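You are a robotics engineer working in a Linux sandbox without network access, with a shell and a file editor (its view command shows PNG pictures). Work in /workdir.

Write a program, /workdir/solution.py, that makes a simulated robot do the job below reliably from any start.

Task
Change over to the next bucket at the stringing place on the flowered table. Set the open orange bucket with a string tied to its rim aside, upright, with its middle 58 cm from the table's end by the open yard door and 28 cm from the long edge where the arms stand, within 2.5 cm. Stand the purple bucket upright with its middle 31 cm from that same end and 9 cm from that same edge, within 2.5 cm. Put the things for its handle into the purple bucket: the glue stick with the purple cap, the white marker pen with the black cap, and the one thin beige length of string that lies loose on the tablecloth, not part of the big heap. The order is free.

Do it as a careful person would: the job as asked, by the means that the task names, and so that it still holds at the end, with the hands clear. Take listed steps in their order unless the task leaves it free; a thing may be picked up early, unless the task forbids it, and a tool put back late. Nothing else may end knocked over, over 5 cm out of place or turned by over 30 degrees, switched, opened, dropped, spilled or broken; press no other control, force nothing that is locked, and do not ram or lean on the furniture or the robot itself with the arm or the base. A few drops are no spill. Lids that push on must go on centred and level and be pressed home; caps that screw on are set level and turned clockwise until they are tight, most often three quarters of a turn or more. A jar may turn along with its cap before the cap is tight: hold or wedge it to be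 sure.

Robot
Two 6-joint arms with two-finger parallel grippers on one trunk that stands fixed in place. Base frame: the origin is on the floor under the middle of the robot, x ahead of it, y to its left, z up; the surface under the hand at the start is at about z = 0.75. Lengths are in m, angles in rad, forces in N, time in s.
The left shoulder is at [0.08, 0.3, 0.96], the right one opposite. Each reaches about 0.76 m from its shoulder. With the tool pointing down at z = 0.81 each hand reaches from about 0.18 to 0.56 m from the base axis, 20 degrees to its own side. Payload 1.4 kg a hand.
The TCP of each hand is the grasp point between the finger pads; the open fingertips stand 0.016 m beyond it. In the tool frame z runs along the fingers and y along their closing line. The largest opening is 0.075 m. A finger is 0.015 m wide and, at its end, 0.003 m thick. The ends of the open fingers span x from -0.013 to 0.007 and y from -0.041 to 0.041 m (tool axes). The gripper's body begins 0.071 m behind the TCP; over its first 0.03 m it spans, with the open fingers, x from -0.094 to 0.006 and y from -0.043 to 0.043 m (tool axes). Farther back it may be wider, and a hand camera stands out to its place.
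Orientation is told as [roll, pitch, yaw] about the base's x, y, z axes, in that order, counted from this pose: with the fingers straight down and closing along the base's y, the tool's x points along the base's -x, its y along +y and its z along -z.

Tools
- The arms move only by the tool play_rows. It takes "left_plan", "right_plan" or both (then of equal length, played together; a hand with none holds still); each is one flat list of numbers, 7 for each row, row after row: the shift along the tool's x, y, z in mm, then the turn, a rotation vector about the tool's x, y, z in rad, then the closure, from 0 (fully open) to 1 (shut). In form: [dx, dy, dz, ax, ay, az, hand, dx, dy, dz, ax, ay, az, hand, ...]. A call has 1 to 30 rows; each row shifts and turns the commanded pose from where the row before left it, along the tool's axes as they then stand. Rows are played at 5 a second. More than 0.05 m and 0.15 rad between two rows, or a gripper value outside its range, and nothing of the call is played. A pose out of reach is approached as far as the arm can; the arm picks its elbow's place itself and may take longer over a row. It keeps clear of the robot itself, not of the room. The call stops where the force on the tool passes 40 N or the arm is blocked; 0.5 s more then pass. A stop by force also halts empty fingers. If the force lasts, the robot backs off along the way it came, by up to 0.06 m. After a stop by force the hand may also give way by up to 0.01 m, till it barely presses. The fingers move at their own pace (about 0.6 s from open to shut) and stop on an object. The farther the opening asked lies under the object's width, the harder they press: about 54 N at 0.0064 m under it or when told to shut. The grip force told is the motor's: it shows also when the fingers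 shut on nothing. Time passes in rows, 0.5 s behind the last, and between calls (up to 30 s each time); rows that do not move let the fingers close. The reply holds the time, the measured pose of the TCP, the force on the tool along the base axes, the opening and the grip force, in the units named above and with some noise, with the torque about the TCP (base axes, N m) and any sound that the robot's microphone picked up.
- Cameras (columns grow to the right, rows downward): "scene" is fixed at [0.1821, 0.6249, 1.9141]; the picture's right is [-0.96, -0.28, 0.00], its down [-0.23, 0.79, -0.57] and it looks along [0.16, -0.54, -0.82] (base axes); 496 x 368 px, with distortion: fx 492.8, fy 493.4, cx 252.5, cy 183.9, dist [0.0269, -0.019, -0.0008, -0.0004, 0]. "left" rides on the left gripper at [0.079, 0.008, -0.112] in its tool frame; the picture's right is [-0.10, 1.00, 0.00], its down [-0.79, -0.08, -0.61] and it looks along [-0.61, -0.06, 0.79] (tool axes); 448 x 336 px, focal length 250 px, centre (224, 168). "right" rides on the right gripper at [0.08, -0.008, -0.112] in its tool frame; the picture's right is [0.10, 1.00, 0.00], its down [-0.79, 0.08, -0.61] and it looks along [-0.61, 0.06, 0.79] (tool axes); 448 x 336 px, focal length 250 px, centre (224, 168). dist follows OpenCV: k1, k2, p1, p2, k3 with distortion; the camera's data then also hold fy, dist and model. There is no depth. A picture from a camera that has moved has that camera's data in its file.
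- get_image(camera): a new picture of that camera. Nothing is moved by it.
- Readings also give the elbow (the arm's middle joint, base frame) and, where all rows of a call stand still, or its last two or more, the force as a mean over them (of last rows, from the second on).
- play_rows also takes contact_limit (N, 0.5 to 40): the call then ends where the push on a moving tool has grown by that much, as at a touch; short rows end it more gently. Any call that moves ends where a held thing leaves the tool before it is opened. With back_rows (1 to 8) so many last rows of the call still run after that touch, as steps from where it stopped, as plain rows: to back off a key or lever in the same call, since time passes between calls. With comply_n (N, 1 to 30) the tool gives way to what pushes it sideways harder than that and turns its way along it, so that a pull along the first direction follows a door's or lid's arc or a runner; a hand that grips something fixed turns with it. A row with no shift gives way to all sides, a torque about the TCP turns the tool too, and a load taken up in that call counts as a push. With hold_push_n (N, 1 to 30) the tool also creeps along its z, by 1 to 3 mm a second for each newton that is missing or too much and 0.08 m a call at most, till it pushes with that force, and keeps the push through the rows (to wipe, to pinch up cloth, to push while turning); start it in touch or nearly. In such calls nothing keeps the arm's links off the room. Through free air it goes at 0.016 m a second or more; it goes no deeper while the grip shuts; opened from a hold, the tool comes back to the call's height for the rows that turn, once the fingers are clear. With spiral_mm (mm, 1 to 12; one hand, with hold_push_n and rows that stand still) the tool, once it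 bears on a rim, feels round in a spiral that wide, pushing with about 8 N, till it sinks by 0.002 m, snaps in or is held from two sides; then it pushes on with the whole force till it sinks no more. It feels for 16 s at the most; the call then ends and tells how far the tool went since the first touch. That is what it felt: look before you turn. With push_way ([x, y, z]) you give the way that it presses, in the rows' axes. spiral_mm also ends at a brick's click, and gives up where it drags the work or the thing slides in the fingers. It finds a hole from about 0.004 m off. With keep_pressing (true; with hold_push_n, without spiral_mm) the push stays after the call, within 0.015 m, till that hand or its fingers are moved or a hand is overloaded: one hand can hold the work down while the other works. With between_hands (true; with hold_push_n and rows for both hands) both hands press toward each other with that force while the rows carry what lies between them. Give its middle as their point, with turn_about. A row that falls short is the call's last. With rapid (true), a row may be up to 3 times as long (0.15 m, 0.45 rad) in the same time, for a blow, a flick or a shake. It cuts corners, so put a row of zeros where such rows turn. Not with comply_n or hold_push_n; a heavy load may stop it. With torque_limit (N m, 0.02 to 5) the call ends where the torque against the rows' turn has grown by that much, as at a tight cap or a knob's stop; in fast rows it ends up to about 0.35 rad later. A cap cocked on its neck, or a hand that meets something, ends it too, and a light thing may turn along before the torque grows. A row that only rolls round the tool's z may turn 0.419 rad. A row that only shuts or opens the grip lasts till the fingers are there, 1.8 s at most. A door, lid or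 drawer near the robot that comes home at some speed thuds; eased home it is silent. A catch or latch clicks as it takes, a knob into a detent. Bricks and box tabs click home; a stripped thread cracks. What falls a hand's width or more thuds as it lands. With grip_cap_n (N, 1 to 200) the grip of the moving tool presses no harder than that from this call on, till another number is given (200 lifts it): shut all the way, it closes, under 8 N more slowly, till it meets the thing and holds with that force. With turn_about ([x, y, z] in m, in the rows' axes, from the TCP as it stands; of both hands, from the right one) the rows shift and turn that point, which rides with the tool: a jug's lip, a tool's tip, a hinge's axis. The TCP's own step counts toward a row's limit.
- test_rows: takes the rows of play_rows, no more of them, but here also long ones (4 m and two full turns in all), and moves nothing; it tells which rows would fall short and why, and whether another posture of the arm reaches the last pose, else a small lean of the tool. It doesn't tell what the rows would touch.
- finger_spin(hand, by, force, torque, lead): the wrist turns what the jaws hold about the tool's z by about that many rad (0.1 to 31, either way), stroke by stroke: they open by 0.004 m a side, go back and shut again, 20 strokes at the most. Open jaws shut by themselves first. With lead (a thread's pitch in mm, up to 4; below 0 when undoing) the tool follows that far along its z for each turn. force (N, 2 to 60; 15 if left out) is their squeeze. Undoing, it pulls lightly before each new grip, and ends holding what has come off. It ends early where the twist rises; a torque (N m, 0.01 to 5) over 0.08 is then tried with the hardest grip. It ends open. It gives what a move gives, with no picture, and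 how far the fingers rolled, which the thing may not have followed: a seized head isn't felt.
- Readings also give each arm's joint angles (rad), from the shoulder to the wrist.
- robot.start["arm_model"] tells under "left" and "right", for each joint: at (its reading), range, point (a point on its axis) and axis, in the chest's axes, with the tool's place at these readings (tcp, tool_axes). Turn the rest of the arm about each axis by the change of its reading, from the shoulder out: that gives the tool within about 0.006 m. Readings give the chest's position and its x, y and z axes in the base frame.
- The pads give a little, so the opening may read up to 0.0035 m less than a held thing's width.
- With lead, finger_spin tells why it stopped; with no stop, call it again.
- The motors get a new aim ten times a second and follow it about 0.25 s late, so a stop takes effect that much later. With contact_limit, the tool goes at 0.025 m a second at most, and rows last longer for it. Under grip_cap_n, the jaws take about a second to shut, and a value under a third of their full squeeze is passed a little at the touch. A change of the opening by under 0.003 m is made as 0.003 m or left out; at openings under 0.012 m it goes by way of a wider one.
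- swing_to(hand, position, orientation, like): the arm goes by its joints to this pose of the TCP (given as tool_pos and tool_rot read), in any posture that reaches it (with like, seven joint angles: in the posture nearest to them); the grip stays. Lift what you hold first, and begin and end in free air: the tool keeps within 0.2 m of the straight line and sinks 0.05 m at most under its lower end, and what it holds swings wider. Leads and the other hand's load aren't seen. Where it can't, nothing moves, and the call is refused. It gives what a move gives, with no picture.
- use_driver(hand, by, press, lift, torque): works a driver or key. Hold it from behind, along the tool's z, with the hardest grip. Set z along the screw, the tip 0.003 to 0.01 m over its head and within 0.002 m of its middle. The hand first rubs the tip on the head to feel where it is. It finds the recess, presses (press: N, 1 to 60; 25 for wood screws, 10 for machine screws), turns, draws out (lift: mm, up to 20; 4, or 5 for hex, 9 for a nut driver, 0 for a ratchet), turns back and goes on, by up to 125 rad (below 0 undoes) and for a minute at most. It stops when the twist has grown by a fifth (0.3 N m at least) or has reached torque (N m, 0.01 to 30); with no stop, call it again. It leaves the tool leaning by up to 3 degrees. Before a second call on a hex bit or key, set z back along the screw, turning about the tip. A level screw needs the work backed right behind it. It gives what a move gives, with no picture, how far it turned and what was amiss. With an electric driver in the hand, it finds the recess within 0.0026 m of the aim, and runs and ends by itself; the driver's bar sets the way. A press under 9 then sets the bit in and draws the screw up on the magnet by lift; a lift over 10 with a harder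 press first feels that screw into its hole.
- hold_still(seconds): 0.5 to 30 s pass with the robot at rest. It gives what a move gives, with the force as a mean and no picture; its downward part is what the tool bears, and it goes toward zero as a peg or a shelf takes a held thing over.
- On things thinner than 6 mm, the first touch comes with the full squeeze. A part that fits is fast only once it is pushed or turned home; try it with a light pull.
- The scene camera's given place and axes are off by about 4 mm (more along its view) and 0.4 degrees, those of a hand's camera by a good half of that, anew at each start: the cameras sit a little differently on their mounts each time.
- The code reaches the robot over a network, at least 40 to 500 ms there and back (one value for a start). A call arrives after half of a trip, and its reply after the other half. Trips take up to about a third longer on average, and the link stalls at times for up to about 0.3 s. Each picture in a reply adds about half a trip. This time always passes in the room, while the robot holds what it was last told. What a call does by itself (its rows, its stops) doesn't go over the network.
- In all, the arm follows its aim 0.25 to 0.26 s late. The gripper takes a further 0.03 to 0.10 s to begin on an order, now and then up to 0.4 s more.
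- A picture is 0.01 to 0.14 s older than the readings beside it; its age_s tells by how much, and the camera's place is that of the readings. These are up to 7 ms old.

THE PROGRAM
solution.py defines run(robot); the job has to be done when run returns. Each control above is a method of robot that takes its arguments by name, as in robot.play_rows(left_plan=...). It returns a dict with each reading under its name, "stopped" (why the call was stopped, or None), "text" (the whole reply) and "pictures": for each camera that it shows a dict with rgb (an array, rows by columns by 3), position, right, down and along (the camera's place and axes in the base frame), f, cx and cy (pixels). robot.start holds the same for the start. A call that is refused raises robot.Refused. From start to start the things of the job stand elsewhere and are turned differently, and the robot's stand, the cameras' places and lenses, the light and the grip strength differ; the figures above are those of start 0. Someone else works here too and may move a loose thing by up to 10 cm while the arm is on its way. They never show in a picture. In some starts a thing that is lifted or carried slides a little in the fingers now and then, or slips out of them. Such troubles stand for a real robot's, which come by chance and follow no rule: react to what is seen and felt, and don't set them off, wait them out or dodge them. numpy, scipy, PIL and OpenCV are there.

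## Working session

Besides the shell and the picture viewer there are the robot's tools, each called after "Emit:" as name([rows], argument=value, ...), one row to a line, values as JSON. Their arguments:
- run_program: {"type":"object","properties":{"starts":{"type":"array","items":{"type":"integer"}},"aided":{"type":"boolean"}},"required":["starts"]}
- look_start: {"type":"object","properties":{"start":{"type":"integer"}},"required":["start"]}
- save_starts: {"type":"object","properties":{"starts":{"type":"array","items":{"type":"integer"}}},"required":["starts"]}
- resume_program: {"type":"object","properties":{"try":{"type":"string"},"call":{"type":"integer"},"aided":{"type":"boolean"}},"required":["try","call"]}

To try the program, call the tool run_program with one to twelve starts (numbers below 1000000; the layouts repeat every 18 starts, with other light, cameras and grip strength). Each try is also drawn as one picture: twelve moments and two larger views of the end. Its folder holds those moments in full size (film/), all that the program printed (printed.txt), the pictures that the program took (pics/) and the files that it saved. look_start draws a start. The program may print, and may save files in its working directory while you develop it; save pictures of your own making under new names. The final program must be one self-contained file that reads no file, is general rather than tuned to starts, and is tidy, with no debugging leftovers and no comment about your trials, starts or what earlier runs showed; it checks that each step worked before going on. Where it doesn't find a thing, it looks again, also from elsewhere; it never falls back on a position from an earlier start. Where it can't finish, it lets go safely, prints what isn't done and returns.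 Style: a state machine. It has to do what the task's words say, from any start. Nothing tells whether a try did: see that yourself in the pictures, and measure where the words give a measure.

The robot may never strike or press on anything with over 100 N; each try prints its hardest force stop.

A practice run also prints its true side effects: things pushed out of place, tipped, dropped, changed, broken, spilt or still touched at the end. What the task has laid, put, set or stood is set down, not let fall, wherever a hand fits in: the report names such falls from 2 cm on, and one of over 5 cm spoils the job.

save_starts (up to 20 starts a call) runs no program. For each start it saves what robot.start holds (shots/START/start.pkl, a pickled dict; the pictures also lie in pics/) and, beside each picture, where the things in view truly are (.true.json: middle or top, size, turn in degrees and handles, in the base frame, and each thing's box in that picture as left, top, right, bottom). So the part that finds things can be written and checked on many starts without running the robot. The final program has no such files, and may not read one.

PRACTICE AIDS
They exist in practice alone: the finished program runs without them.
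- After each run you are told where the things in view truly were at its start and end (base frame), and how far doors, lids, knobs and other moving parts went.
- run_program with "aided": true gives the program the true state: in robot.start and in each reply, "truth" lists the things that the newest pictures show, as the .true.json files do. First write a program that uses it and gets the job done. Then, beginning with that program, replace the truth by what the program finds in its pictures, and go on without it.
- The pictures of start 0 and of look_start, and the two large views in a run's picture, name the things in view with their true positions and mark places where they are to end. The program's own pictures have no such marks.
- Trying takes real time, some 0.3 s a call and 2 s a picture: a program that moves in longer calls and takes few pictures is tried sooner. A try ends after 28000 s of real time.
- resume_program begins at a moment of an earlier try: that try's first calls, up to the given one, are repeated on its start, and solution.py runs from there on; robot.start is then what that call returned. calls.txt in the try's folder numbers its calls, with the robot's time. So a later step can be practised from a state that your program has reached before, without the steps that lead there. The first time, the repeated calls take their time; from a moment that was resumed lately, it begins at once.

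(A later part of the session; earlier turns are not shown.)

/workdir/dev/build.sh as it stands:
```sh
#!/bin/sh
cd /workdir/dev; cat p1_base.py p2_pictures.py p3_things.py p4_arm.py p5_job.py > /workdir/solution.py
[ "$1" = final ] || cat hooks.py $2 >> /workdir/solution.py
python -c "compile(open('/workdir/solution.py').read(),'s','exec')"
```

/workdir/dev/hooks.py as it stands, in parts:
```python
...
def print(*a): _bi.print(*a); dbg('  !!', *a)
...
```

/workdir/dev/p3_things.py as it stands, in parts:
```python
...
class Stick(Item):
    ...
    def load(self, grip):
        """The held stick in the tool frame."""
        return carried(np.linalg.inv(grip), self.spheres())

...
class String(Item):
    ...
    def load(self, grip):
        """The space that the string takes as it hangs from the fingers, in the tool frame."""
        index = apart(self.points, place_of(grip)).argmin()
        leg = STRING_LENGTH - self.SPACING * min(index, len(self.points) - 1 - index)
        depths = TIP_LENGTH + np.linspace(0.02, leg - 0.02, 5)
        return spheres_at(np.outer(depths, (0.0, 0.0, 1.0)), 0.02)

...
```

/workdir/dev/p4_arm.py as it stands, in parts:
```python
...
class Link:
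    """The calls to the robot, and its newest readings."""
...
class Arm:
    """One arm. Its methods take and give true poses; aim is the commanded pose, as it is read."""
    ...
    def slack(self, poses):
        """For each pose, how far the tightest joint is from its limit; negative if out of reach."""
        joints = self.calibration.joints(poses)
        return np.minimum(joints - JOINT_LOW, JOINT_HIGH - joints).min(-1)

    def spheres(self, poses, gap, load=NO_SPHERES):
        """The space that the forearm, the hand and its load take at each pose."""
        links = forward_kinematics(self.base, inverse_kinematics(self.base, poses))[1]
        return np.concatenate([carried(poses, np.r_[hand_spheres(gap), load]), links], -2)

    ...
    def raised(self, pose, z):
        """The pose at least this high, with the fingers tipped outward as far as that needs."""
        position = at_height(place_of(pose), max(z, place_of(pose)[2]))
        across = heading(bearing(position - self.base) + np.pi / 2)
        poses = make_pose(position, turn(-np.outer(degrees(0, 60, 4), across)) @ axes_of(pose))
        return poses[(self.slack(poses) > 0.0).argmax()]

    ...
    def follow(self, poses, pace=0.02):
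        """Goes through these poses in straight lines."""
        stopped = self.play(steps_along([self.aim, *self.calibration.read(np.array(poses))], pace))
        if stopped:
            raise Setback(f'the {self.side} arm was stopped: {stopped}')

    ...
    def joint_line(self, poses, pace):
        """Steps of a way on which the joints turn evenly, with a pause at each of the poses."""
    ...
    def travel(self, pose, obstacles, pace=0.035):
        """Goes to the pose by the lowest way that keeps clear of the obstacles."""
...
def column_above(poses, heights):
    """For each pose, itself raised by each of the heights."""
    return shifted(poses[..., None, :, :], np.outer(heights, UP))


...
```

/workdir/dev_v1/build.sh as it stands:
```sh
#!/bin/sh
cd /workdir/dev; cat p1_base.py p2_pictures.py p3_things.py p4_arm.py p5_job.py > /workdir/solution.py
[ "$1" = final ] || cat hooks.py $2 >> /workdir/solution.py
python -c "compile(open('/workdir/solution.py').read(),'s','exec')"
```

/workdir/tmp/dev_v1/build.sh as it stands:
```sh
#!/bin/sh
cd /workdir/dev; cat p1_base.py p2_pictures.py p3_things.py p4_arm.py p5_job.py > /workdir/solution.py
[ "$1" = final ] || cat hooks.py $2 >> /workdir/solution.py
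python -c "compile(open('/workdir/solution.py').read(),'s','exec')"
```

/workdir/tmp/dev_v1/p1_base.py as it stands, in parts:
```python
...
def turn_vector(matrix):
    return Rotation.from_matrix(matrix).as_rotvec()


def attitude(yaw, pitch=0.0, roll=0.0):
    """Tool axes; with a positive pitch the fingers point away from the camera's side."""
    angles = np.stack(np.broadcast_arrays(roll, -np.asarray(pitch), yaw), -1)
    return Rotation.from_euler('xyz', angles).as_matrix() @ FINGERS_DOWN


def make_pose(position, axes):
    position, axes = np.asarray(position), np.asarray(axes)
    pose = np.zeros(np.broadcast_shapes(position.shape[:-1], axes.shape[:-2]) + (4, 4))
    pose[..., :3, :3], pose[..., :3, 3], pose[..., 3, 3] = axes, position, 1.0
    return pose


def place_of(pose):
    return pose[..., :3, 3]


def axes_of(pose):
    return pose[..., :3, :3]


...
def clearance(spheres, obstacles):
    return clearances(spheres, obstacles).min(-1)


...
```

```bash
cd /workdir && python - <<'P'
import cv2,numpy as np,json
d='runs/054_start752/pics/'
ims=[cv2.imread(d+n+'.png') for n in ('149_left','176_left','202_left','228_left','251_left','276_left')]
cv2.imwrite('tmp/v.png',np.vstack([np.hstack(ims[:3]),np.hstack(ims[3:])]))
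for n in ('149_left','176_left','202_left','228_left','251_left','276_left','300_left','325_left'):
    j=json.load(open(d+n+'.json')); print(n,{k:np.round(v,3).tolist() for k,v in j.items() if k in('position','along','right')})
P
sed -n 120,160p runs/054_start752/calls.txt | tr '\n' ';'; sh dev/build.sh dev
```

```text
149_left {'position': [0.327, -0.132, 1.002], 'right': [-0.075, -0.997, 0.021], 'along': [-0.378, 0.009, -0.926]}
176_left {'position': [0.324, -0.138, 0.995], 'right': [-0.089, -0.996, 0.014], 'along': [-0.374, 0.021, -0.927]}
202_left {'position': [0.324, -0.138, 0.997], 'right': [-0.078, -0.997, 0.018], 'along': [-0.374, 0.012, -0.927]}
228_left {'position': [0.323, -0.138, 0.996], 'right': [-0.081, -0.997, 0.011], 'along': [-0.37, 0.02, -0.929]}
251_left {'position': [0.33, -0.133, 1.003], 'right': [-0.063, -0.998, 0.033], 'along': [-0.362, -0.008, -0.932]}
276_left {'position': [0.324, -0.136, 0.999], 'right': [-0.078, -0.997, 0.023], 'along': [-0.372, 0.008, -0.928]}
300_left {'position': [0.322, -0.137, 1.005], 'right': [-0.07, -0.997, 0.031], 'along': [-0.373, -0.003, -0.928]}
325_left {'position': [0.324, -0.136, 0.999], 'right': [-0.09, -0.996, 0.026], 'along': [-0.372, 0.009, -0.928]}
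120 251.9 s play_rows;121 258.7 s play_rows;122 260.8 s play_rows;123 262.2 s play_rows;124 262.4 s get_image;125 265.1 s play_rows;126 266.4 s play_rows;127 267.3 s play_rows;128 268.1 s play_rows;129 269.0 s play_rows;130 269.9 s play_rows;131 270.7 s play_rows;132 272.2 s play_rows;133 274.9 s play_rows;134 281.6 s play_rows;135 288.3 s play_rows;136 290.0 s play_rows;137 290.1 s get_image;138 294.5 s play_rows;139 294.6 s get_image;140 296.6 s get_image;141 297.6 s get_image;142 302.0 s play_rows;143 308.8 s play_rows;144 315.4 s play_rows;145 317.5 s play_rows;146 318.5 s play_rows;147 319.9 s play_rows;148 320.1 s get_image;149 323.1 s play_rows;150 324.4 s play_rows;151 325.2 s play_rows;152 326.1 s play_rows;153 327.0 s play_rows;154 327.8 s play_rows;155 328.7 s play_rows;156 330.2 s play_rows;157 332.6 s play_rows;158 339.4 s play_rows;159 346.0 s play_rows;160 347.7 s play_rows;
```

View /workdir/tmp/v.png

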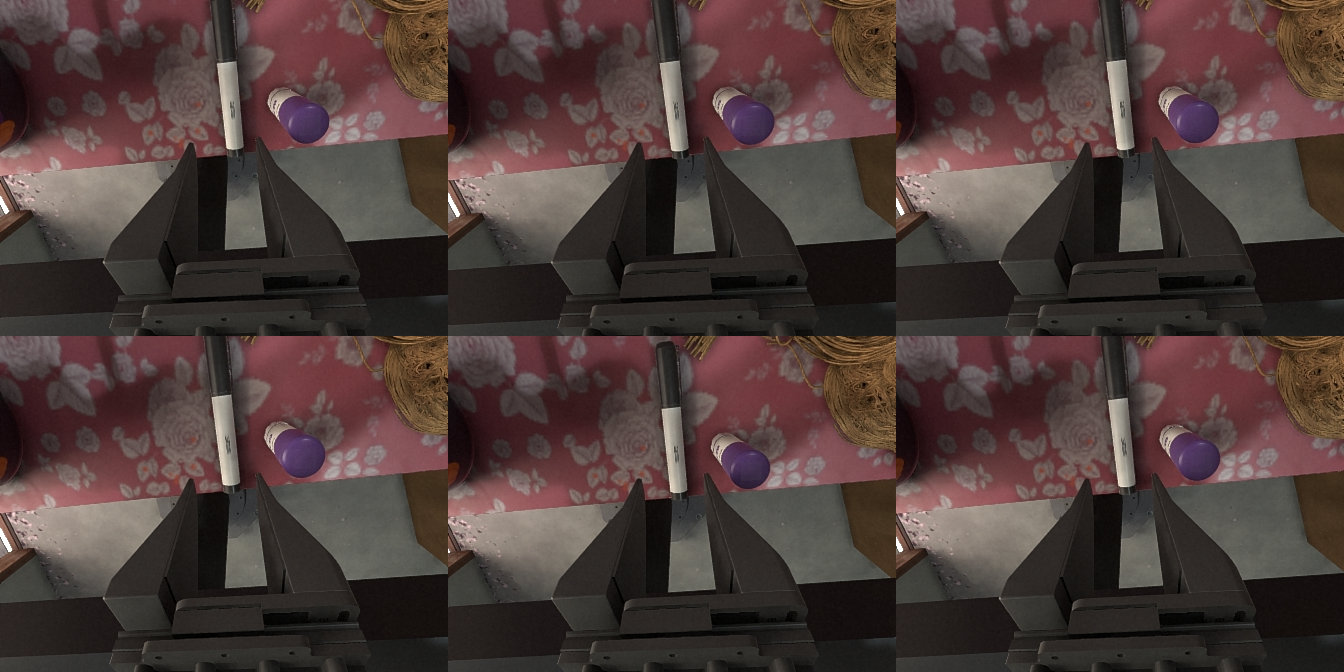

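Emit:
run_program(starts=[752,738], aided=true)

```text
start 752: the program ran to its end; ended at 784 s after 338 calls; force stops 0; side effects: none; picture: runs/055_start752/film.png
truly, at the start (base frame, m): paper bucket with a string middle [0.365, 0.01, 0.826], turned -66.0 degrees; work table top [0.55, -0.19, 0.75], turned -90.0 degrees; paper bucket middle [0.54, 0.05, 0.825], turned -90.0 degrees; glue stick middle [0.299, -0.176, 0.798], turned -173.0 degrees; marker pen middle [0.32, -0.13, 0.759], turned 0.0 degrees; stray string middle [0.337, 0.321, 0.751]; bundle string middle [0.395, -0.285, 0.78]; bundle string middle [0.397, -0.283, 0.78]; bundle string middle [0.397, -0.285, 0.779]; bundle string middle [0.398, -0.276, 0.78]; bundle string middle [0.405, -0.274, 0.781]; string offcut middle [0.451, -0.31, 0.791]; bundle string middle [0.401, -0.277, 0.779]; bundle string middle [0.393, -0.277, 0.779]; bundle string middle [0.401, -0.273, 0.78]; bundle string middle [0.391, -0.282, 0.778]
truly, at the end (base frame, m): paper bucket with a string middle [0.529, -0.139, 0.826], turned -93.0 degrees; work table top [0.55, -0.19, 0.75], turned -90.0 degrees; paper bucket middle [0.34, 0.127, 0.825], turned -69.0 degrees; glue stick middle [0.338, 0.098, 0.807], turned -26.0 degrees; marker pen middle [0.32, -0.13, 0.759], turned 0.0 degrees; stray string middle [0.293, 0.121, 0.76]; string offcut middle [0.312, -0.403, 0.782]; long loose string middle [0.402, -0.414, 0.803]; string heap middle [0.404, -0.412, 0.773]; string offcut middle [0.326, -0.313, 0.766]; tumbler middle [0.34, -0.73, 0.796], turned -90.0 degrees; bundle string middle [0.395, -0.285, 0.78]; bundle string middle [0.391, -0.282, 0.778]; bundle string middle [0.397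, -0.285, 0.779]; bundle string middle [0.397, -0.283, 0.78]; bundle string middle [0.393, -0.277, 0.779]
GRIP_ITEM: the fingers met something above the marker pen
GRIP_ITEM: the fingers met something above the marker pen
GRIP_ITEM: the fingers met something above the marker pen
GRIP_ITEM: the fingers met something above the marker pen
GRIP_ITEM: the fingers met something above the marker pen
GRIP_ITEM: the fingers met something above the marker pen
GRIP_ITEM: the fingers met something above the marker pen
GRIP_ITEM: the fingers met something above the marker pen
Not done: the marker pen is not in the purple bucket.

start 738: the program ran to its end; ended at 500 s after 239 calls; force stops 1, the hardest at 40 N; side effects: none; picture: runs/055_start738/film.png
truly, at the start (base frame, m): paper bucket with a string middle [0.4, -0.092, 0.826], turned -94.0 degrees; work table top [0.6, -0.29, 0.75], turned -90.0 degrees; paper bucket middle [0.59, -0.05, 0.825], turned -90.0 degrees; glue stick middle [0.374, -0.281, 0.798], turned 112.0 degrees; marker pen middle [0.37, -0.23, 0.759], turned 0.0 degrees; stray string middle [0.387, 0.221, 0.751]; bundle string middle [0.451, -0.373, 0.78]; bundle string middle [0.443, -0.377, 0.779]; bundle string middle [0.448, -0.376, 0.78]; bundle string middle [0.459, -0.366, 0.779]; bundle string middle [0.455, -0.374, 0.781]; bundle string middle [0.454, -0.372, 0.779]; string offcut middle [0.443, -0.326, 0.755]; bundle string middle [0.461, -0.368, 0.779]; bundle string middle [0.451, -0.377, 0.779]; bundle string middle [0.455, -0.371, 0.777]
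truly, at the end (base frame, m): paper bucket with a string middle [0.586, -0.251, 0.826], turned -125.0 degrees; paper bucket middle [0.387, 0.026, 0.825], turned -70.0 degrees; glue stick middle [0.397, -0.012, 0.807], turned 111.0 degrees; marker pen middle [0.387, 0.025, 0.779], turned 13.0 degrees; stray string middle [0.361, 0.025, 0.76]; string offcut middle [0.362, -0.503, 0.782]; string offcut middle [0.376, -0.413, 0.766]; long loose string middle [0.452, -0.514, 0.803]; string heap middle [0.454, -0.512, 0.773]; bundle string middle [0.445, -0.385, 0.78]; bundle string middle [0.441, -0.382, 0.778]; bundle string middle [0.447, -0.385, 0.779]; bundle string middle [0.447, -0.383, 0.78]; bundle string middle [0.443, -0.377, 0.779]; bundle string middle [0.448, -0.376, 0.78]; bundle string middle [0.451, -0.377, 0.779]
GRIP_ITEM: the fingers met something above the marker pen
GRIP_ITEM: the fingers met something above the marker pen
The job is done.
```

```bash
cd /workdir && cp tmp/final_v4.py solution.py; for s in 752 738; do echo == $s; grep -n "plan\|feel\|!!\|^GRIP\|^REACH_ITEM\|^FIND\|stop\|play " runs/055_start$s/dbg.txt | sed -n '/marker/,$p' | cut -c1-230 | head -48; done
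```

```text
== 752
77:FIND_ITEM marker pen t 224.2
83:REACH_ITEM marker pen t 234.6
87:   plan 4.22 left ([289, -133, 766], [179.0, -15.0, 0.0])
88:GRIP_ITEM marker pen t 263.7
89:   play 104 left off [0, -2, 19] 0.9 aim [279, -135, 775] [-178.4, -15.7, 1.3] 
90:   play 105 left off [0, -2, 31] 0.9 aim [279, -135, 763] [-178.4, -15.7, 1.3] 
91:   feel 26 at [289, -133, 792] 26/1.4 26/0.7 26/1.7
93:  !! GRIP_ITEM: the fingers met something above the marker pen
95:   play 106 left off [0, -1, 30] 0.7 aim [279, -135, 763] [-178.4, -15.7, 1.3] 
96:   play 107 left off [0, 2, 18] 0.7 aim [280, -137, 873] [-178.3, -15.4, 1.9] 
101:FIND_ITEM marker pen t 286.7
107:REACH_ITEM marker pen t 291.3
108:   play 115 left off [0, -4, 16] 2.3 aim [281, -131, 868] [-179.0, -15.6, 2.1] 
113:   plan 3.63 left ([290, -126, 766], [179.2, -15.0, 0.0])
114:GRIP_ITEM marker pen t 320.1
115:   play 121 left off [2, -1, 18] 2.4 aim [278, -135, 783] [-176.4, -16.0, 3.4] 
116:   play 122 left off [2, -2, 23] 3.2 aim [277, -135, 777] [-175.6, -16.2, 3.9] 
117:   play 123 left off [2, -2, 35] 3.2 aim [277, -135, 765] [-175.6, -16.2, 3.9] 
118:   play 124 left off [2, -1, 47] 3.2 aim [277, -135, 753] [-175.6, -16.2, 3.9] 
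119:   feel 31 at [291, -126, 797] 31/1.6 31/2.3 31/1.5
121:  !! GRIP_ITEM: the fingers met something above the marker pen
123:   play 125 left off [2, -2, 47] 3.2 aim [277, -135, 753] [-175.6, -16.2, 3.9] 
124:   play 126 left off [2, -1, 31] 3.9 aim [280, -136, 881] [-178.8, -15.7, 2.3] 
129:FIND_ITEM marker pen t 344.7
135:REACH_ITEM marker pen t 349.2
136:   play 134 left off [-1, -5, 17] 2.0 aim [279, -136, 871] [-179.0, -15.8, 2.7] 
141:   plan 3.64 left ([290, -126, 766], [179.3, -15.0, 0.0])
142:GRIP_ITEM marker pen t 379.7
143:   play 141 left off [-5, 0, 20] 4.7 aim [283, -137, 782] [-174.3, -15.3, 4.5] 
144:   play 142 left off [-5, 0, 32] 4.7 aim [283, -137, 770] [-174.3, -15.3, 4.5] 
145:   play 143 left off [-5, 0, 44] 4.7 aim [283, -137, 758] [-174.3, -15.3, 4.5] 
146:   feel 30 at [289, -126, 796] 30/1.2 30/2.0 30/1.4
148:  !! GRIP_ITEM: the fingers met something above the marker pen
150:   play 144 left off [-4, 0, 43] 4.3 aim [283, -137, 758] [-174.3, -15.3, 4.5] 
151:   play 145 left off [-5, 0, 28] 4.6 aim [278, -137, 881] [-178.7, -16.1, 2.8] 
156:FIND_ITEM marker pen t 404.9
162:REACH_ITEM marker pen t 409.9
163:   play 153 left off [0, -6, 16] 2.1 aim [278, -137, 872] [-177.9, -15.8, 2.9] 
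168:   plan 3.68 left ([291, -125, 766], [179.0, -15.0, 0.0])
169:GRIP_ITEM marker pen t 441.9
170:   play 160 left off [-1, 1, 26] 0.6 aim [281, -135, 764] [-178.1, -15.9, 3.0] 
171:   feel 18 at [291, -125, 784] 26/1.5 18/1.7 18/1.9 18/1.2
173:  !! GRIP_ITEM: the fingers met something above the marker pen
175:   play 161 left off [-1, 1, 25] 0.7 aim [281, -135, 764] [-178.1, -15.9, 3.0] 
176:   play 165 left off [4, -1, 31] 1.3 aim [228, 514, 1006] [52.3, 16.8, -0.4] 
181:FIND_ITEM marker pen t 465.9
187:REACH_ITEM marker pen t 470.8
191:   plan 3.67 left ([290, -126, 766], [179.0, -15.0, 0.0])
== 738
78:FIND_ITEM marker pen t 256.5
83:REACH_ITEM marker pen t 275.5
87:   plan 3.58 right ([333, -229, 766], [-1.5, 35.0, -0.0])
88:GRIP_ITEM marker pen t 291.7
89:   play 113 right off [1, 2, 27] 0.8 aim [315, -225, 797] [-6.8, 35.7, 3.1] 
90:   play 114 right off [2, 3, 54] 1.6 aim [315, -226, 769] [-7.5, 35.6, 3.0] 
91:   play 115 right off [3, 4, 81] 2.4 aim [314, -228, 742] [-8.2, 35.4, 2.9] 
92:   play 116 right off [3, 6, 108] 3.1 aim [313, -229, 715] [-8.9, 35.2, 2.7] 
93:   play 117 right off [3, 6, 120] 3.1 aim [313, -229, 703] [-8.9, 35.2, 2.7] 
94:   play 118 right off [3, 6, 132] 3.1 aim [313, -229, 691] [-8.9, 35.2, 2.7] 
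95:   feel 52 at [334, -228, 818] 52/2.1 52/2.2 52/2.0
97:  !! GRIP_ITEM: the fingers met something above the marker pen
99:   play 119 right off [4, 6, 131] 3.2 aim [313, -229, 691] [-8.9, 35.2, 2.7] 
100:   play 120 right off [1, 4, 127] 2.2 aim [318, -223, 902] [-6.2, 36.1, 3.3] 
105:FIND_ITEM marker pen t 306.8
110:REACH_ITEM marker pen t 312.5
114:   plan 3.35 right ([334, -231, 766], [0.0, 35.0, 0.0])
115:GRIP_ITEM marker pen t 327.5
116:   play 127 right off [0, 2, 26] 0.5 aim [317, -227, 797] [-5.3, 35.7, 3.0] 
117:   play 128 right off [1, 4, 53] 1.0 aim [316, -229, 770] [-4.8, 35.6, 2.8] 
118:   play 129 right off [1, 6, 79] 1.4 aim [316, -231, 744] [-4.2, 35.4, 2.5] 
119:   play 130 right off [1, 8, 106] 1.9 aim [316, -233, 717] [-3.7, 35.2, 2.2] 
120:   play 131 right off [1, 8, 118] 1.9 aim [316, -233, 705] [-3.7, 35.2, 2.2] 
121:   play 132 right off [1, 8, 129] 1.9 aim [316, -233, 693] [-3.7, 35.2, 2.2] 
122:   feel 51 at [334, -229, 817] 51/1.9 51/2.9 51/1.9
124:  !! GRIP_ITEM: the fingers met something above the marker pen
126:   play 133 right off [1, 8, 129] 2.0 aim [316, -233, 693] [-3.7, 35.2, 2.2] 
127:   play 134 right off [-4, 5, 128] 1.6 aim [318, -224, 902] [-6.0, 35.9, 3.3] 
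132:FIND_ITEM marker pen t 342.2
137:REACH_ITEM marker pen t 348.0
141:   plan 3.42 right ([334, -230, 766], [-0.6, 35.0, 0.0])
142:GRIP_ITEM marker pen t 363.7
143:   play 144 right off [15, 1, 13] 2.2 aim [305, -226, 787] [-4.9, 34.7, 3.4] 
144:   play 145 right off [15, 0, 12] 2.3 aim [305, -226, 775] [-4.9, 34.7, 3.4] 
145:   play 146 right off [16, 1, 12] 2.3 aim [305, -226, 768] [-4.9, 34.7, 3.4] 
146:   play 147 right off [15, 0, 11] 2.3 aim [305, -226, 764] [-4.9, 34.7, 3.4] 
147:   play 148 right off [16, 1, 10] 2.2 aim [305, -226, 760] [-4.9, 34.7, 3.4] 
148:   play 149 right off [15, 1, 13] 2.4 aim [305, -226, 756] [-4.9, 34.7, 3.4] 
149:   feel -3 at [338, -230, 763] 28/2.0 16/3.2 8/3.7 3/5.1 -2/3.5 -3/9.7
150:  stop: stopped in row 1 (right hand): the force on the tool passed its limit at 40 N (the readings are from after the stop) None
151:   play 151 right off [-1, -2, -25] 0.6 aim [316, -226, 817] [-5.9, 35.7, 3.0] 
157:   sees p|   plan 0.47 right ([368, 15, 1007], [12.9, 10.1, 6.5]) ([362, 14, 833], [13.5, -0.0, 0.0])
160:   feel 4 at [364, 16, 837] 23/-0.6 16/1.0 6/1.1 4/2.4 4/4.5
166:FIND_ITEM glue stick t 414.7
171:REACH_ITEM glue stick t 420.0
175:   plan 0.31 right ([390, -283, 833], [105.0, 15.0, 0.0])
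176:GRIP_ITEM glue stick t 428.4
177:   feel -4 at [391, -282, 829] 39/-0.4 27/1.6 15/1.7 8/1.1 4/1.7 0/1.9 -4/1.7
```

```bash
cd /workdir && cat dev/p1_base.py | sed -n 1,260p; cat > solution.py <<'P'
import numpy as np
from scipy.spatial.transform import Rotation
def run(robot):
    s=robot.start
    for side in ('left','right'):
        print(side,s[side+'_tool_pos'],s[side+'_tool_rot'],s[side+'_joint angles'],s[side+'_elbow'])
    side='left' if s['left_tool_pos'][2]<s['right_tool_pos'][2] else 'right'
    R=Rotation.from_euler('xyz',s[side+'_tool_rot']).as_matrix()@np.diag([-1,1,-1])
    d=R.T@np.array([0,0,-8.0])
    rows=(list(d)+[0,0,0,0.5])*8
    r=robot.test_rows(**{side+'_plan':rows})
    print({k:v for k,v in r.items() if k!='pictures'})
    r=robot.play_rows(**{side+'_plan':rows[:28]})
    print(r['text'])
P
sed -n 100,106p runs/055_start752/calls.txt; sed -n 110,114p runs/055_start738/calls.txt; sed -n 83,88p runs/055_start752/dbg.txt | cut -c1-200; sed -n 83,88p runs/055_start738/dbg.txt | cut -c1-200
```

```text
"""Changes over to the next bucket at the stringing place.

The orange bucket is set aside, the purple one is stood at the stringing place, and the loose
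string, the glue stick and the marker pen are put into it.

Everything is measured in the scene camera's frame. Each picture of a hand camera is matched
against the tablecloth's pattern, which tells how far that hand truly is from its readings.
Poses are 4 x 4 matrices, spheres are rows of x, y, z and radius, units are m, rad and N.
"""
from collections import Counter, namedtuple
from enum import Enum, auto

import cv2
import numpy as np
from scipy import ndimage, sparse
from scipy.optimize import least_squares
from scipy.sparse.csgraph import dijkstra
from scipy.spatial.distance import cdist
from scipy.spatial.transform import Rotation

# The job. A place is (from the long edge by the arms, from the end by the yard door).
ORANGE_PLACE = (0.28, 0.58)
PURPLE_PLACE = (0.09, 0.31)
PLACE_TOLERANCE = 0.025

# Sizes of the things.
TABLE_Z = 0.75
BUCKET_FOOT, BUCKET_RIM, BUCKET_HEIGHT = 0.062, 0.0855, 0.15
RIM_Z = TABLE_Z + BUCKET_HEIGHT
FLOOR_Z = TABLE_Z + 0.006
STACK_HEIGHT = 0.19
STRING_LENGTH = 0.21

# The robot.
REACH = 0.74
FULL_GAP = 0.075
TIP_LENGTH = 0.016
PAD_OFFSET = 0.009
SHOULDER_OFFSET, UPPER_ARM, FOREARM, WRIST = 0.02, 0.264, 0.252, 0.074
ELBOW_OFFSET = 0.24
TCP_FROM_WRIST = np.array([0.044, 0.0, 0.166])
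JOINT_LOW = np.array([-1.6, -0.7, 0.62, -1.48, -1.3, -1.98])
JOINT_HIGH = np.array([1.6, 1.9, 2.9, 1.48, 1.3, 1.98])
PLATFORM = np.array([[-0.2, -0.43, 0.81], [0.162, 0.43, 0.87]])

UP = np.array([0.0, 0.0, 1.0])
FINGERS_DOWN = np.diag([-1.0, 1.0, -1.0])
NO_SPHERES = np.zeros((0, 4))


class Setback(Exception):
    """A step did not work out; the job steps back and goes on from what it then sees."""


# A fit that can't be solved for a picture counts as a setback too.
SETBACKS = (Setback, ValueError)


# ---------------------------------------------------------------------------------- geometry

def norm(vectors):
    return np.linalg.norm(vectors, axis=-1)


def unit(vectors):
    return vectors / np.maximum(norm(vectors), 1e-9)[..., None]


def heading(angle):
    """Level unit vector at this angle from the x axis."""
    angle = np.asarray(angle, float)
    return np.stack([np.cos(angle), np.sin(angle), np.zeros_like(angle)], -1)


def bearing(vectors):
    return np.arctan2(vectors[..., 1], vectors[..., 0])


def at_height(points, z):
    points = np.asarray(points, float)
    return np.stack(np.broadcast_arrays(points[..., 0], points[..., 1], z), -1)


def apart(one, other):
    """Distance as seen from above."""
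    return norm(np.asarray(one)[..., :2] - np.asarray(other)[..., :2])


def turn(vector):
    return Rotation.from_rotvec(vector).as_matrix()


def turn_vector(matrix):
    return Rotation.from_matrix(matrix).as_rotvec()


def attitude(yaw, pitch=0.0, roll=0.0):
    """Tool axes; with a positive pitch the fingers point away from the camera's side."""
    angles = np.stack(np.broadcast_arrays(roll, -np.asarray(pitch), yaw), -1)
    return Rotation.from_euler('xyz', angles).as_matrix() @ FINGERS_DOWN


def make_pose(position, axes):
    position, axes = np.asarray(position), np.asarray(axes)
    pose = np.zeros(np.broadcast_shapes(position.shape[:-1], axes.shape[:-2]) + (4, 4))
    pose[..., :3, :3], pose[..., :3, 3], pose[..., 3, 3] = axes, position, 1.0
    return pose


def place_of(pose):
    return pose[..., :3, 3]


def axes_of(pose):
    return pose[..., :3, :3]


def shifted(pose, by):
    return make_pose(place_of(pose) + by, axes_of(pose))


def nudged(pose, by):
    """The pose shifted by by[:3] and turned about its own origin by by[3:]."""
    return make_pose(place_of(pose) + by[:3], turn(by[3:]) @ axes_of(pose))


def difference(pose, target):
    """The nudge that takes the pose to the target."""
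    return np.r_[place_of(target) - place_of(pose), turn_vector(axes_of(target) @ axes_of(pose).T)]


def carried(pose, rows):
    """Points or spheres given in the frame of each pose, in the base frame."""
    points = rows[..., :3] @ np.swapaxes(axes_of(pose), -1, -2) + place_of(pose)[..., None, :]
    rest = np.broadcast_to(rows[..., 3:], points.shape[:-1] + (rows.shape[-1] - 3,))
    return np.concatenate([points, rest], -1)


def spheres_at(points, radius):
    points = np.asarray(points, float)
    radii = np.broadcast_to(radius, points.shape[:-1])
    return np.concatenate([points, radii[..., None]], -1)


def lowest(spheres):
    return (spheres[..., 2] - spheres[..., 3]).min(-1)


def lower_end(spheres):
    """Of a row of spheres, the middle of the first or the last, whichever is lower."""
    first, last = spheres[..., 0, :3], spheres[..., -1, :3]
    return np.where(first[..., 2:] < last[..., 2:], first, last)


def combinations(*ranges):
    """One flat array for each range, together running through all combinations."""
    return [grid.ravel() for grid in np.meshgrid(*ranges, indexing='ij')]


def degrees(first, last, step):
    return np.radians(np.arange(first, last + step / 2, step))


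def ramp(values, low, high):
    """0 at low, 1 at high, straight in between."""
    return np.clip((values - low) / (high - low), 0.0, 1.0)


def steps_along(poses, length, angle=0.12):
    """Poses at most this far apart that lead from the first of the given ones through the rest."""
    steps = []
    for start, end in zip(poses, poses[1:]):
        change = difference(start, end)
        count = int(max(norm(change[:3]) / length, norm(change[3:]) / angle)) + 1
        steps += [nudged(start, change * (i + 1) / count) for i in range(count)]
    return np.array(steps)


# ------------------------------------------------------------------------------------ shapes

class Cone:
    """A round, tapering thing that stands on the table: a bucket, or a stack of upturned ones."""

    def __init__(self, centre, foot, top, height, hollow=False):
        self.centre = centre
        self.foot, self.top, self.height, self.hollow = foot, top, height, hollow

    def radius_at(self, z):
        return self.foot + (self.top - self.foot) * ramp(z, TABLE_Z, TABLE_Z + self.height)

    def distance(self, points):
        radius, rise = apart(points, self.centre), points[..., 2] - TABLE_Z
        flare = self.top - self.foot
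        share = ((radius - self.foot) * flare + rise * self.height) / (flare**2 + self.height**2)
        share = np.clip(share, 0.0, 1.0)
        side = np.hypot(radius - self.foot - share * flare, rise - share * self.height)
        if self.hollow:
            return side
        ends = np.maximum(rise - self.height, -rise)
        return np.where(radius < self.radius_at(points[..., 2]), np.maximum(ends, -side), side)

    def spheres(self):
        heights = TABLE_Z + np.linspace(0.02, self.height, 4)
        return spheres_at(at_height(self.centre, heights), self.radius_at(heights))

    def moved_to(self, centre):
        return Cone(centre, self.foot, self.top, self.height, self.hollow)

    def wall_share(self, picture, colour, low=0.05, high=0.135):
        """How much of the outer wall that should show between these heights has this colour."""
        angle, z = combinations(degrees(0, 355, 5), TABLE_Z + np.linspace(low, high, 6))
        points = at_height(self.centre + self.radius_at(z)[:, None] * heading(angle), z)
        normals = heading(angle) - (self.top - self.foot) / self.height * UP
        facing = (unit(picture.eye - points) * normals).sum(-1) > 0.12
        return picture.sample(colour * picture.valid, points[facing]).sum() / max(facing.sum(), 40)


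class Lump:
    """A thing of any shape, as a set of spheres."""

    def __init__(self, spheres):
        self.balls = spheres

    def distance(self, points):
        least = np.full(points.shape[:-1], np.inf)
        spheres = self.spheres()
        if len(spheres):
            low, high = spheres[:, :3].min(0), spheres[:, :3].max(0)
            least = norm(points - np.clip(points, low, high)) - spheres[:, 3].max()
            near = least < 0.08
            least[near] = (cdist(points[near], spheres[:, :3]) - spheres[:, 3]).min(-1)
        return least

    def spheres(self):
        return self.balls


def clearances(spheres, obstacles):
    """Distance of each sphere from the obstacles and the robot's platform."""
    points = spheres[..., :3]
    least = norm(points - np.clip(points, *PLATFORM))
    for obstacle in obstacles:
        least = np.minimum(least, obstacle.distance(points))
    return least - spheres[..., 3]


def clearance(spheres, obstacles):
    return clearances(spheres, obstacles).min(-1)


def hand_spheres(gap):
    """The fingers, the gripper's body and the camera, in the tool frame."""
    half = gap / 2
    finger = [(-0.001, 0.002, 0.013, 0.003), (-0.002, 0.003, 0.0, 0.005),
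              (-0.016, 0.002, 0.0, 0.004), (-0.002, 0.006, -0.018, 0.007),
              (-0.03, 0.004, -0.016, 0.005), (-0.005, 0.011, -0.037, 0.01),
              (-0.042, 0.006, -0.033, 0.007), (-0.056, 0.008, -0.048, 0.007)]
    rows = [(x, side * (half + y), z, r) for side in (-1, 1) for x, y, z, r in finger]
    for x in np.linspace(-0.08, -0.006, 5):
        rows += [(x, y * (half + 0.027), -0.06, 0.008) for y in (-1, -0.33, 0.33, 1)]
100 212.0 s play_rows
101 213.0 s play_rows
102 213.9 s play_rows
103 214.8 s play_rows
104 215.6 s play_rows
105 216.5 s play_rows
106 217.9 s play_rows
110 230.1 s play_rows
111 231.9 s play_rows
112 233.0 s play_rows
113 234.2 s play_rows
114 235.2 s play_rows
REACH_ITEM marker pen t 234.6
  pic 21 left O[529,-139,826]t0 P[340,127,825]t0 G[299,-176,798]t0 M[320,-130,759]t0
   at [289, -128, 871] [179.4, -14.9, 1.0] err [9, 5, -2] [2.0, 0.5, -2.2] NOREG
   sees |    O[533,-139,750] P[346,126,750] S- M[323,-133,759] G[301,-176,798] cpu 3.1
   plan 4.22 left ([289, -133, 766], [179.0, -15.0, 0.0])
GRIP_ITEM marker pen t 263.7
REACH_ITEM marker pen t 275.5
  pic 20 right O[586,-251,826]t0 P[387,26,825]t0 G[374,-281,798]t0 M[370,-230,759]t0 S[361,26,760]tNone
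   at [333, -227, 867] [-0.7, 34.8, 0.0] err [17, -5, -5] [-2.5, 0.9, 3.5] ('new', [0, 1, 1], 0.1)
   sees |    O[597,-248,750] P[403,23,750] S- M[383,-231,759] G[389,-281,798] cpu 2.6
   plan 3.58 right ([333, -229, 766], [-1.5, 35.0, -0.0])
GRIP_ITEM marker pen t 291.7
```

```bash
cd /workdir && grep -n " 26[2-9]\.[0-9] s" runs/055_start752/calls.txt; grep -n " 29[0-6]\.[0-9] s" runs/055_start738/calls.txt; sed -n 260,400p dev/p1_base.py
```

```text
123:123 263.7 s play_rows
124:124 265.0 s play_rows
125:125 265.9 s play_rows
126:126 266.8 s play_rows
127:127 267.6 s play_rows
128:128 269.1 s play_rows
133:133 291.7 s play_rows
134:134 292.9 s play_rows
135:135 294.0 s play_rows
136:136 295.0 s play_rows
137:137 296.0 s play_rows
        rows += [(x, y * (half + 0.027), -0.06, 0.008) for y in (-1, -0.33, 0.33, 1)]
    for x in np.linspace(-0.086, -0.002, 5):
        rows += [(x, y, -0.078, 0.008) for y in (-0.035, 0.035)]
    rows += [(-0.044, 0.0, z, 0.032) for z in (-0.11, -0.14, -0.17)]
    rows += [(x, 0.0, -0.119 - 0.07 * x, 0.008) for x in np.linspace(0.0, 0.075, 6)]
    rows += [(0.091, y, -0.125, 0.018) for y in (-0.008, 0.008)]
    return np.array(rows)


# -------------------------------------------------------------------------------- kinematics

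def inverse_kinematics(base, poses):
    """Heading, shoulder, elbow, wrist pitch, lean and roll for each pose, whatever their limits."""
    axes = axes_of(poses)
    x, y, z = axes[..., 0], axes[..., 1], axes[..., 2]
    wrist = place_of(poses) - axes @ TCP_FROM_WRIST - base
    course = bearing(wrist)
    outward, across = heading(course), heading(course + np.pi / 2)
    lean = np.arcsin(np.clip((z * across).sum(-1), -1.0, 1.0))
    pitch = np.arctan2((z * outward).sum(-1), -z[..., 2])
    front = outward * np.cos(pitch)[..., None] + UP * np.sin(pitch)[..., None]
    roll = np.arctan2((front * y).sum(-1), -(front * x).sum(-1))
    out = (wrist * outward).sum(-1) - SHOULDER_OFFSET - WRIST * np.sin(pitch)
    up = wrist[..., 2] + WRIST * np.cos(pitch)
    cosine = (out**2 + up**2 - UPPER_ARM**2 - FOREARM**2) / (2 * UPPER_ARM * FOREARM)
    bend = np.arccos(np.clip(cosine, -1.0, 1.0))
    shoulder = np.arctan2(out, up) - np.arctan2(FOREARM * np.sin(bend),
                                                UPPER_ARM + FOREARM * np.cos(bend))
    elbow = bend + ELBOW_OFFSET
    return np.stack([course, shoulder, elbow, np.pi - pitch - shoulder - elbow, lean, roll], -1)


def forward_kinematics(base, joints):
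    """The tool's pose for each set of joints, and spheres round the forearm and the wrist."""
    course, shoulder, elbow, wrist, lean, roll = np.moveaxis(joints, -1, 0)[..., None]
    outward, across = heading(course[..., 0]), heading(course[..., 0] + np.pi / 2)

    def link(angle):
        return np.sin(angle) * outward + np.cos(angle) * UP

    elbow_at = base + SHOULDER_OFFSET * outward + UPPER_ARM * link(shoulder)
    hinge_at = elbow_at + FOREARM * link(shoulder + elbow - ELBOW_OFFSET)
    hanging, front = link(shoulder + elbow + wrist), link(shoulder + elbow + wrist - np.pi / 2)
    wrist_at = hinge_at + WRIST * hanging
    sideways = np.cos(lean) * across - np.sin(lean) * hanging
    axes = np.stack([np.sin(roll) * sideways - np.cos(roll) * front,
                     np.cos(roll) * sideways + np.sin(roll) * front,
                     np.cos(lean) * hanging + np.sin(lean) * across], -1)
    links = np.stack([(elbow_at + hinge_at) / 2, hinge_at, wrist_at + 0.025 * front,
                      wrist_at + 0.055 * front], -2)
    return (make_pose(wrist_at + axes @ TCP_FROM_WRIST, axes),
            spheres_at(links, np.array([0.04, 0.045, 0.037, 0.037])))
```

Emit:
resume_program(try="055_start752", call=123)

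```text
start 752: the program ran to its end; ended at 265 s after 2 calls; force stops 0; side effects: none; picture: runs/056_start752/film.png
truly, at the start (base frame, m): paper bucket with a string middle [0.365, 0.01, 0.826], turned -66.0 degrees; work table top [0.55, -0.19, 0.75], turned -90.0 degrees; paper bucket middle [0.54, 0.05, 0.825], turned -90.0 degrees; glue stick middle [0.299, -0.176, 0.798], turned -173.0 degrees; marker pen middle [0.32, -0.13, 0.759], turned 0.0 degrees; stray string middle [0.337, 0.321, 0.751]; bundle string middle [0.395, -0.285, 0.78]; bundle string middle [0.397, -0.283, 0.78]; bundle string middle [0.397, -0.285, 0.779]; bundle string middle [0.398, -0.276, 0.78]; bundle string middle [0.405, -0.274, 0.781]; string offcut middle [0.451, -0.31, 0.791]; bundle string middle [0.401, -0.277, 0.779]; bundle string middle [0.393, -0.277, 0.779]; bundle string middle [0.401, -0.273, 0.78]; bundle string middle [0.391, -0.282, 0.778]
truly, at the end (base frame, m): paper bucket with a string middle [0.529, -0.139, 0.826], turned -93.0 degrees; work table top [0.55, -0.19, 0.75], turned -90.0 degrees; paper bucket middle [0.34, 0.127, 0.825], turned -69.0 degrees; glue stick middle [0.299, -0.176, 0.798], turned -173.0 degrees; marker pen middle [0.32, -0.13, 0.759], turned 0.0 degrees; stray string middle [0.293, 0.121, 0.76]; string offcut middle [0.393, -0.226, 0.755]; string offcut middle [0.411, -0.207, 0.757]; bundle string middle [0.393, -0.277, 0.779]; bundle string middle [0.401, -0.273, 0.78]; bundle string middle [0.409, -0.266, 0.779]; bundle string middle [0.398, -0.276, 0.78]; bundle string middle [0.404, -0.272, 0.779]; bundle string middle [0.41, -0.267, 0.777]; bundle string middle [0.391, -0.282, 0.778];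 bundle string middle [0.411, -0.268, 0.779]
left [0.2791, -0.1334, 0.8344] [0.054, 0.269, -3.107] [1.271, 0.77, 0.0, 1.419, 0.826, 1.815, -1.859] [0.1201, 0.1049, 1.149]
right [0.2327, -0.5086, 0.9977] [0.031, -0.229, -0.899] [-0.899, -0.047, 0.0, 1.787, 1.173, 1.539, 0.002] [0.065, -0.3061, 1.2241]
{'stopped': None, 'text': "left hand would fall short: row 5, 6, 7, 8 (row 5: the arm would meet the robot's body; short by 0.003 m and 0.0 rad; no clear posture reaches the last pose from here; it does with the tool turned by [-0.175, 0.175, -0.052] rad about the base axes)", 'left hand would fall short': "row 5, 6, 7, 8 (row 5: the arm would meet the robot's body; short by 0.003 m and 0.0 rad; no clear posture reaches the last pose from here; it does with the tool turned by [-0.175, 0.175, -0.052] rad about the base axes)"}
clock: 265.4
left_tool_pos: [0.279, -0.1334, 0.802]
left_tool_rot: [0.052, 0.269, -3.107]
left_force: [-1.3, 4.4, 3.2]
left_moment: [0.0, 0.05, 0.01]
left_finger_gap: 0.0367
left_finger_force: 0.1
left_joint angles: [1.271, 0.824, 0.0, 1.463, 0.73, 1.815, -1.859]
left_elbow: [0.1229, 0.0959, 1.1391]
right_tool_pos: [0.2327, -0.5086, 0.9978]
right_tool_rot: [0.031, -0.229, -0.901]
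right_force: [0.0, 0.6, -2.6]
right_moment: [0.01, 0.01, -0.01]
right_finger_gap: 0.075
right_finger_force: 0.1
right_joint angles: [-0.899, -0.047, 0.0, 1.787, 1.173, 1.539, 0.002]
right_elbow: [0.065, -0.3061, 1.2241]
left joints allow a turn about the tool's z of: [0.175, -0.175]
chest position: [-0.0001, -0.0001, 0.9601]
chest axes: [[1.0, 0.0, 0.0], [0.0, 1.0, 0.0], [0.0, 0.0, 1.0]]
```

Emit:
resume_program(try="055_start738", call=133)

```text
start 738: the program ran to its end; ended at 293 s after 2 calls; force stops 0; side effects: none; picture: runs/057_start738/film.png
truly, at the start (base frame, m): paper bucket with a string middle [0.4, -0.092, 0.826], turned -94.0 degrees; work table top [0.6, -0.29, 0.75], turned -90.0 degrees; paper bucket middle [0.59, -0.05, 0.825], turned -90.0 degrees; glue stick middle [0.374, -0.281, 0.798], turned 112.0 degrees; marker pen middle [0.37, -0.23, 0.759], turned 0.0 degrees; stray string middle [0.387, 0.221, 0.751]; bundle string middle [0.451, -0.373, 0.78]; bundle string middle [0.443, -0.377, 0.779]; bundle string middle [0.448, -0.376, 0.78]; bundle string middle [0.459, -0.366, 0.779]; bundle string middle [0.455, -0.374, 0.781]; bundle string middle [0.454, -0.372, 0.779]; string offcut middle [0.443, -0.326, 0.755]; bundle string middle [0.461, -0.368, 0.779]; bundle string middle [0.451, -0.377, 0.779]; bundle string middle [0.455, -0.371, 0.777]
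truly, at the end (base frame, m): paper bucket with a string middle [0.586, -0.251, 0.826], turned -125.0 degrees; paper bucket middle [0.387, 0.026, 0.825], turned -70.0 degrees; glue stick middle [0.374, -0.281, 0.798], turned 112.0 degrees; marker pen middle [0.37, -0.23, 0.759], turned 0.0 degrees; stray string middle [0.361, 0.026, 0.76]; string offcut middle [0.443, -0.326, 0.755]; bundle string middle [0.443, -0.377, 0.779]; bundle string middle [0.451, -0.373, 0.78]; bundle string middle [0.448, -0.376, 0.78]; bundle string middle [0.459, -0.366, 0.779]; bundle string middle [0.441, -0.382, 0.778]; string offcut middle [0.376, -0.413, 0.766]; bundle string middle [0.454, -0.372, 0.779]; bundle string middle [0.455, -0.371, 0.777]; bundle string middle [0.46, -0.367, 0.777]; bundle string middle [0.451, -0.377, 0.779]
left [0.2232, 0.5154, 1.0014] [-0.004, -0.246, 0.799] [-0.923, -0.065, 0.0, 1.789, 1.173, 1.538, -0.12] [0.062, 0.3018, 1.223]
right [0.3178, -0.2234, 0.835] [0.058, -0.63, -0.108] [0.363, -0.169, 0.0, 2.69, 0.024, 1.789, 0.386] [0.0371, -0.3091, 1.2199]
{'stopped': None, 'text': "right hand would fall short: row 2, 3, 4, 5, 6, 7, 8 (row 2: the arm would meet the robot's body; short by 0.004 m and 0.0 rad; no clear posture reaches the last pose from here; it does with the tool turned by [-0.14, 0.192, -0.105] rad about the base axes)", 'right hand would fall short': "row 2, 3, 4, 5, 6, 7, 8 (row 2: the arm would meet the robot's body; short by 0.004 m and 0.0 rad; no clear posture reaches the last pose from here; it does with the tool turned by [-0.14, 0.192, -0.105] rad about the base axes)"}
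clock: 293.2
left_tool_pos: [0.2232, 0.5154, 1.0014]
left_tool_rot: [-0.004, -0.246, 0.799]
left_force: [2.5, 0.9, 1.1]
left_moment: [0.0, 0.07, -0.03]
left_finger_gap: 0.0748
left_finger_force: 0.1
left_joint angles: [-0.923, -0.065, 0.0, 1.789, 1.173, 1.538, -0.12]
left_elbow: [0.062, 0.3018, 1.223]
right_tool_pos: [0.3176, -0.2235, 0.8227]
right_tool_rot: [0.056, -0.628, -0.108]
right_force: [-0.8, 0.7, 2.3]
right_moment: [-0.02, 0.03, -0.04]
right_finger_gap: 0.037
right_finger_force: 0.1
right_joint angles: [0.363, -0.122, 0.0, 2.716, -0.049, 1.789, 0.386]
right_elbow: [0.0488, -0.3041, 1.222]
right hand out of reach, approached as far as the arm can: row 2 (row 2: the arm would meet the robot's body; short by 0.004 m and 0.0 rad)
right joints allow a turn about the tool's z of: [1.745, -2.618]
chest position: [0.0002, 0.0001, 0.96]
chest axes: [[1.0, 0.0, 0.0], [0.0, 1.0, 0.0], [0.0, 0.0, 1.0]]
```

```bash
cd /workdir && cat > dev/exp10.py <<'P'


def run(robot):
    import re
    link = Link(robot); arms = [Arm(link, s) for s in ('left', 'right')]
    rng = np.random.default_rng(1); out = []
    for arm in arms:
        arm.follow([arm.raised(arm.pose, place_of(arm.rest)[2])], 0.03)
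        arm.travel(arm.rest, [])
    for arm in arms:
        n = 0
        while n < 230:
            p = make_pose((rng.uniform(0.2, 0.4), rng.uniform(-0.45, 0.45), 0.766), attitude(rng.uniform(-np.pi, np.pi), np.radians(rng.uniform(-30, 45)), np.radians(rng.choice([0, 0, 11, -11]))))
            col = column_above(p, 0.2 - np.arange(26) * 0.008)
            if not (arm.slack(col) > 0).all(): continue
            c = clearance(arm.spheres(col, 0.037), [])
            if not (c[0] > 0.04 and c[-1] < 0.04): continue
            n += 1
            poses = np.array([arm.read_pose, *arm.joint_line([arm.read_pose, col[0]], 0.3)[1:][-4:], *col[1:]])[:31]
            steps = np.linalg.inv(poses[:-1]) @ poses[1:]
            rows = np.column_stack([1000 * place_of(steps), turn_vector(axes_of(steps)), np.full(len(steps), 0.5)])
            try: r = robot.test_rows(**{arm.side + '_plan': rows.ravel().tolist()})
            except robot.Refused as e: r = {'text': 'REFUSED ' + str(e)}
            out.append((arm.side, arm.base, poses, r))
    _pk.dump(out, open('tr.pkl', 'wb'))
    _bi.print(out[0][3], out[1][3])
P
sh dev/build.sh dev exp10.py
```

```text
(no output)
```

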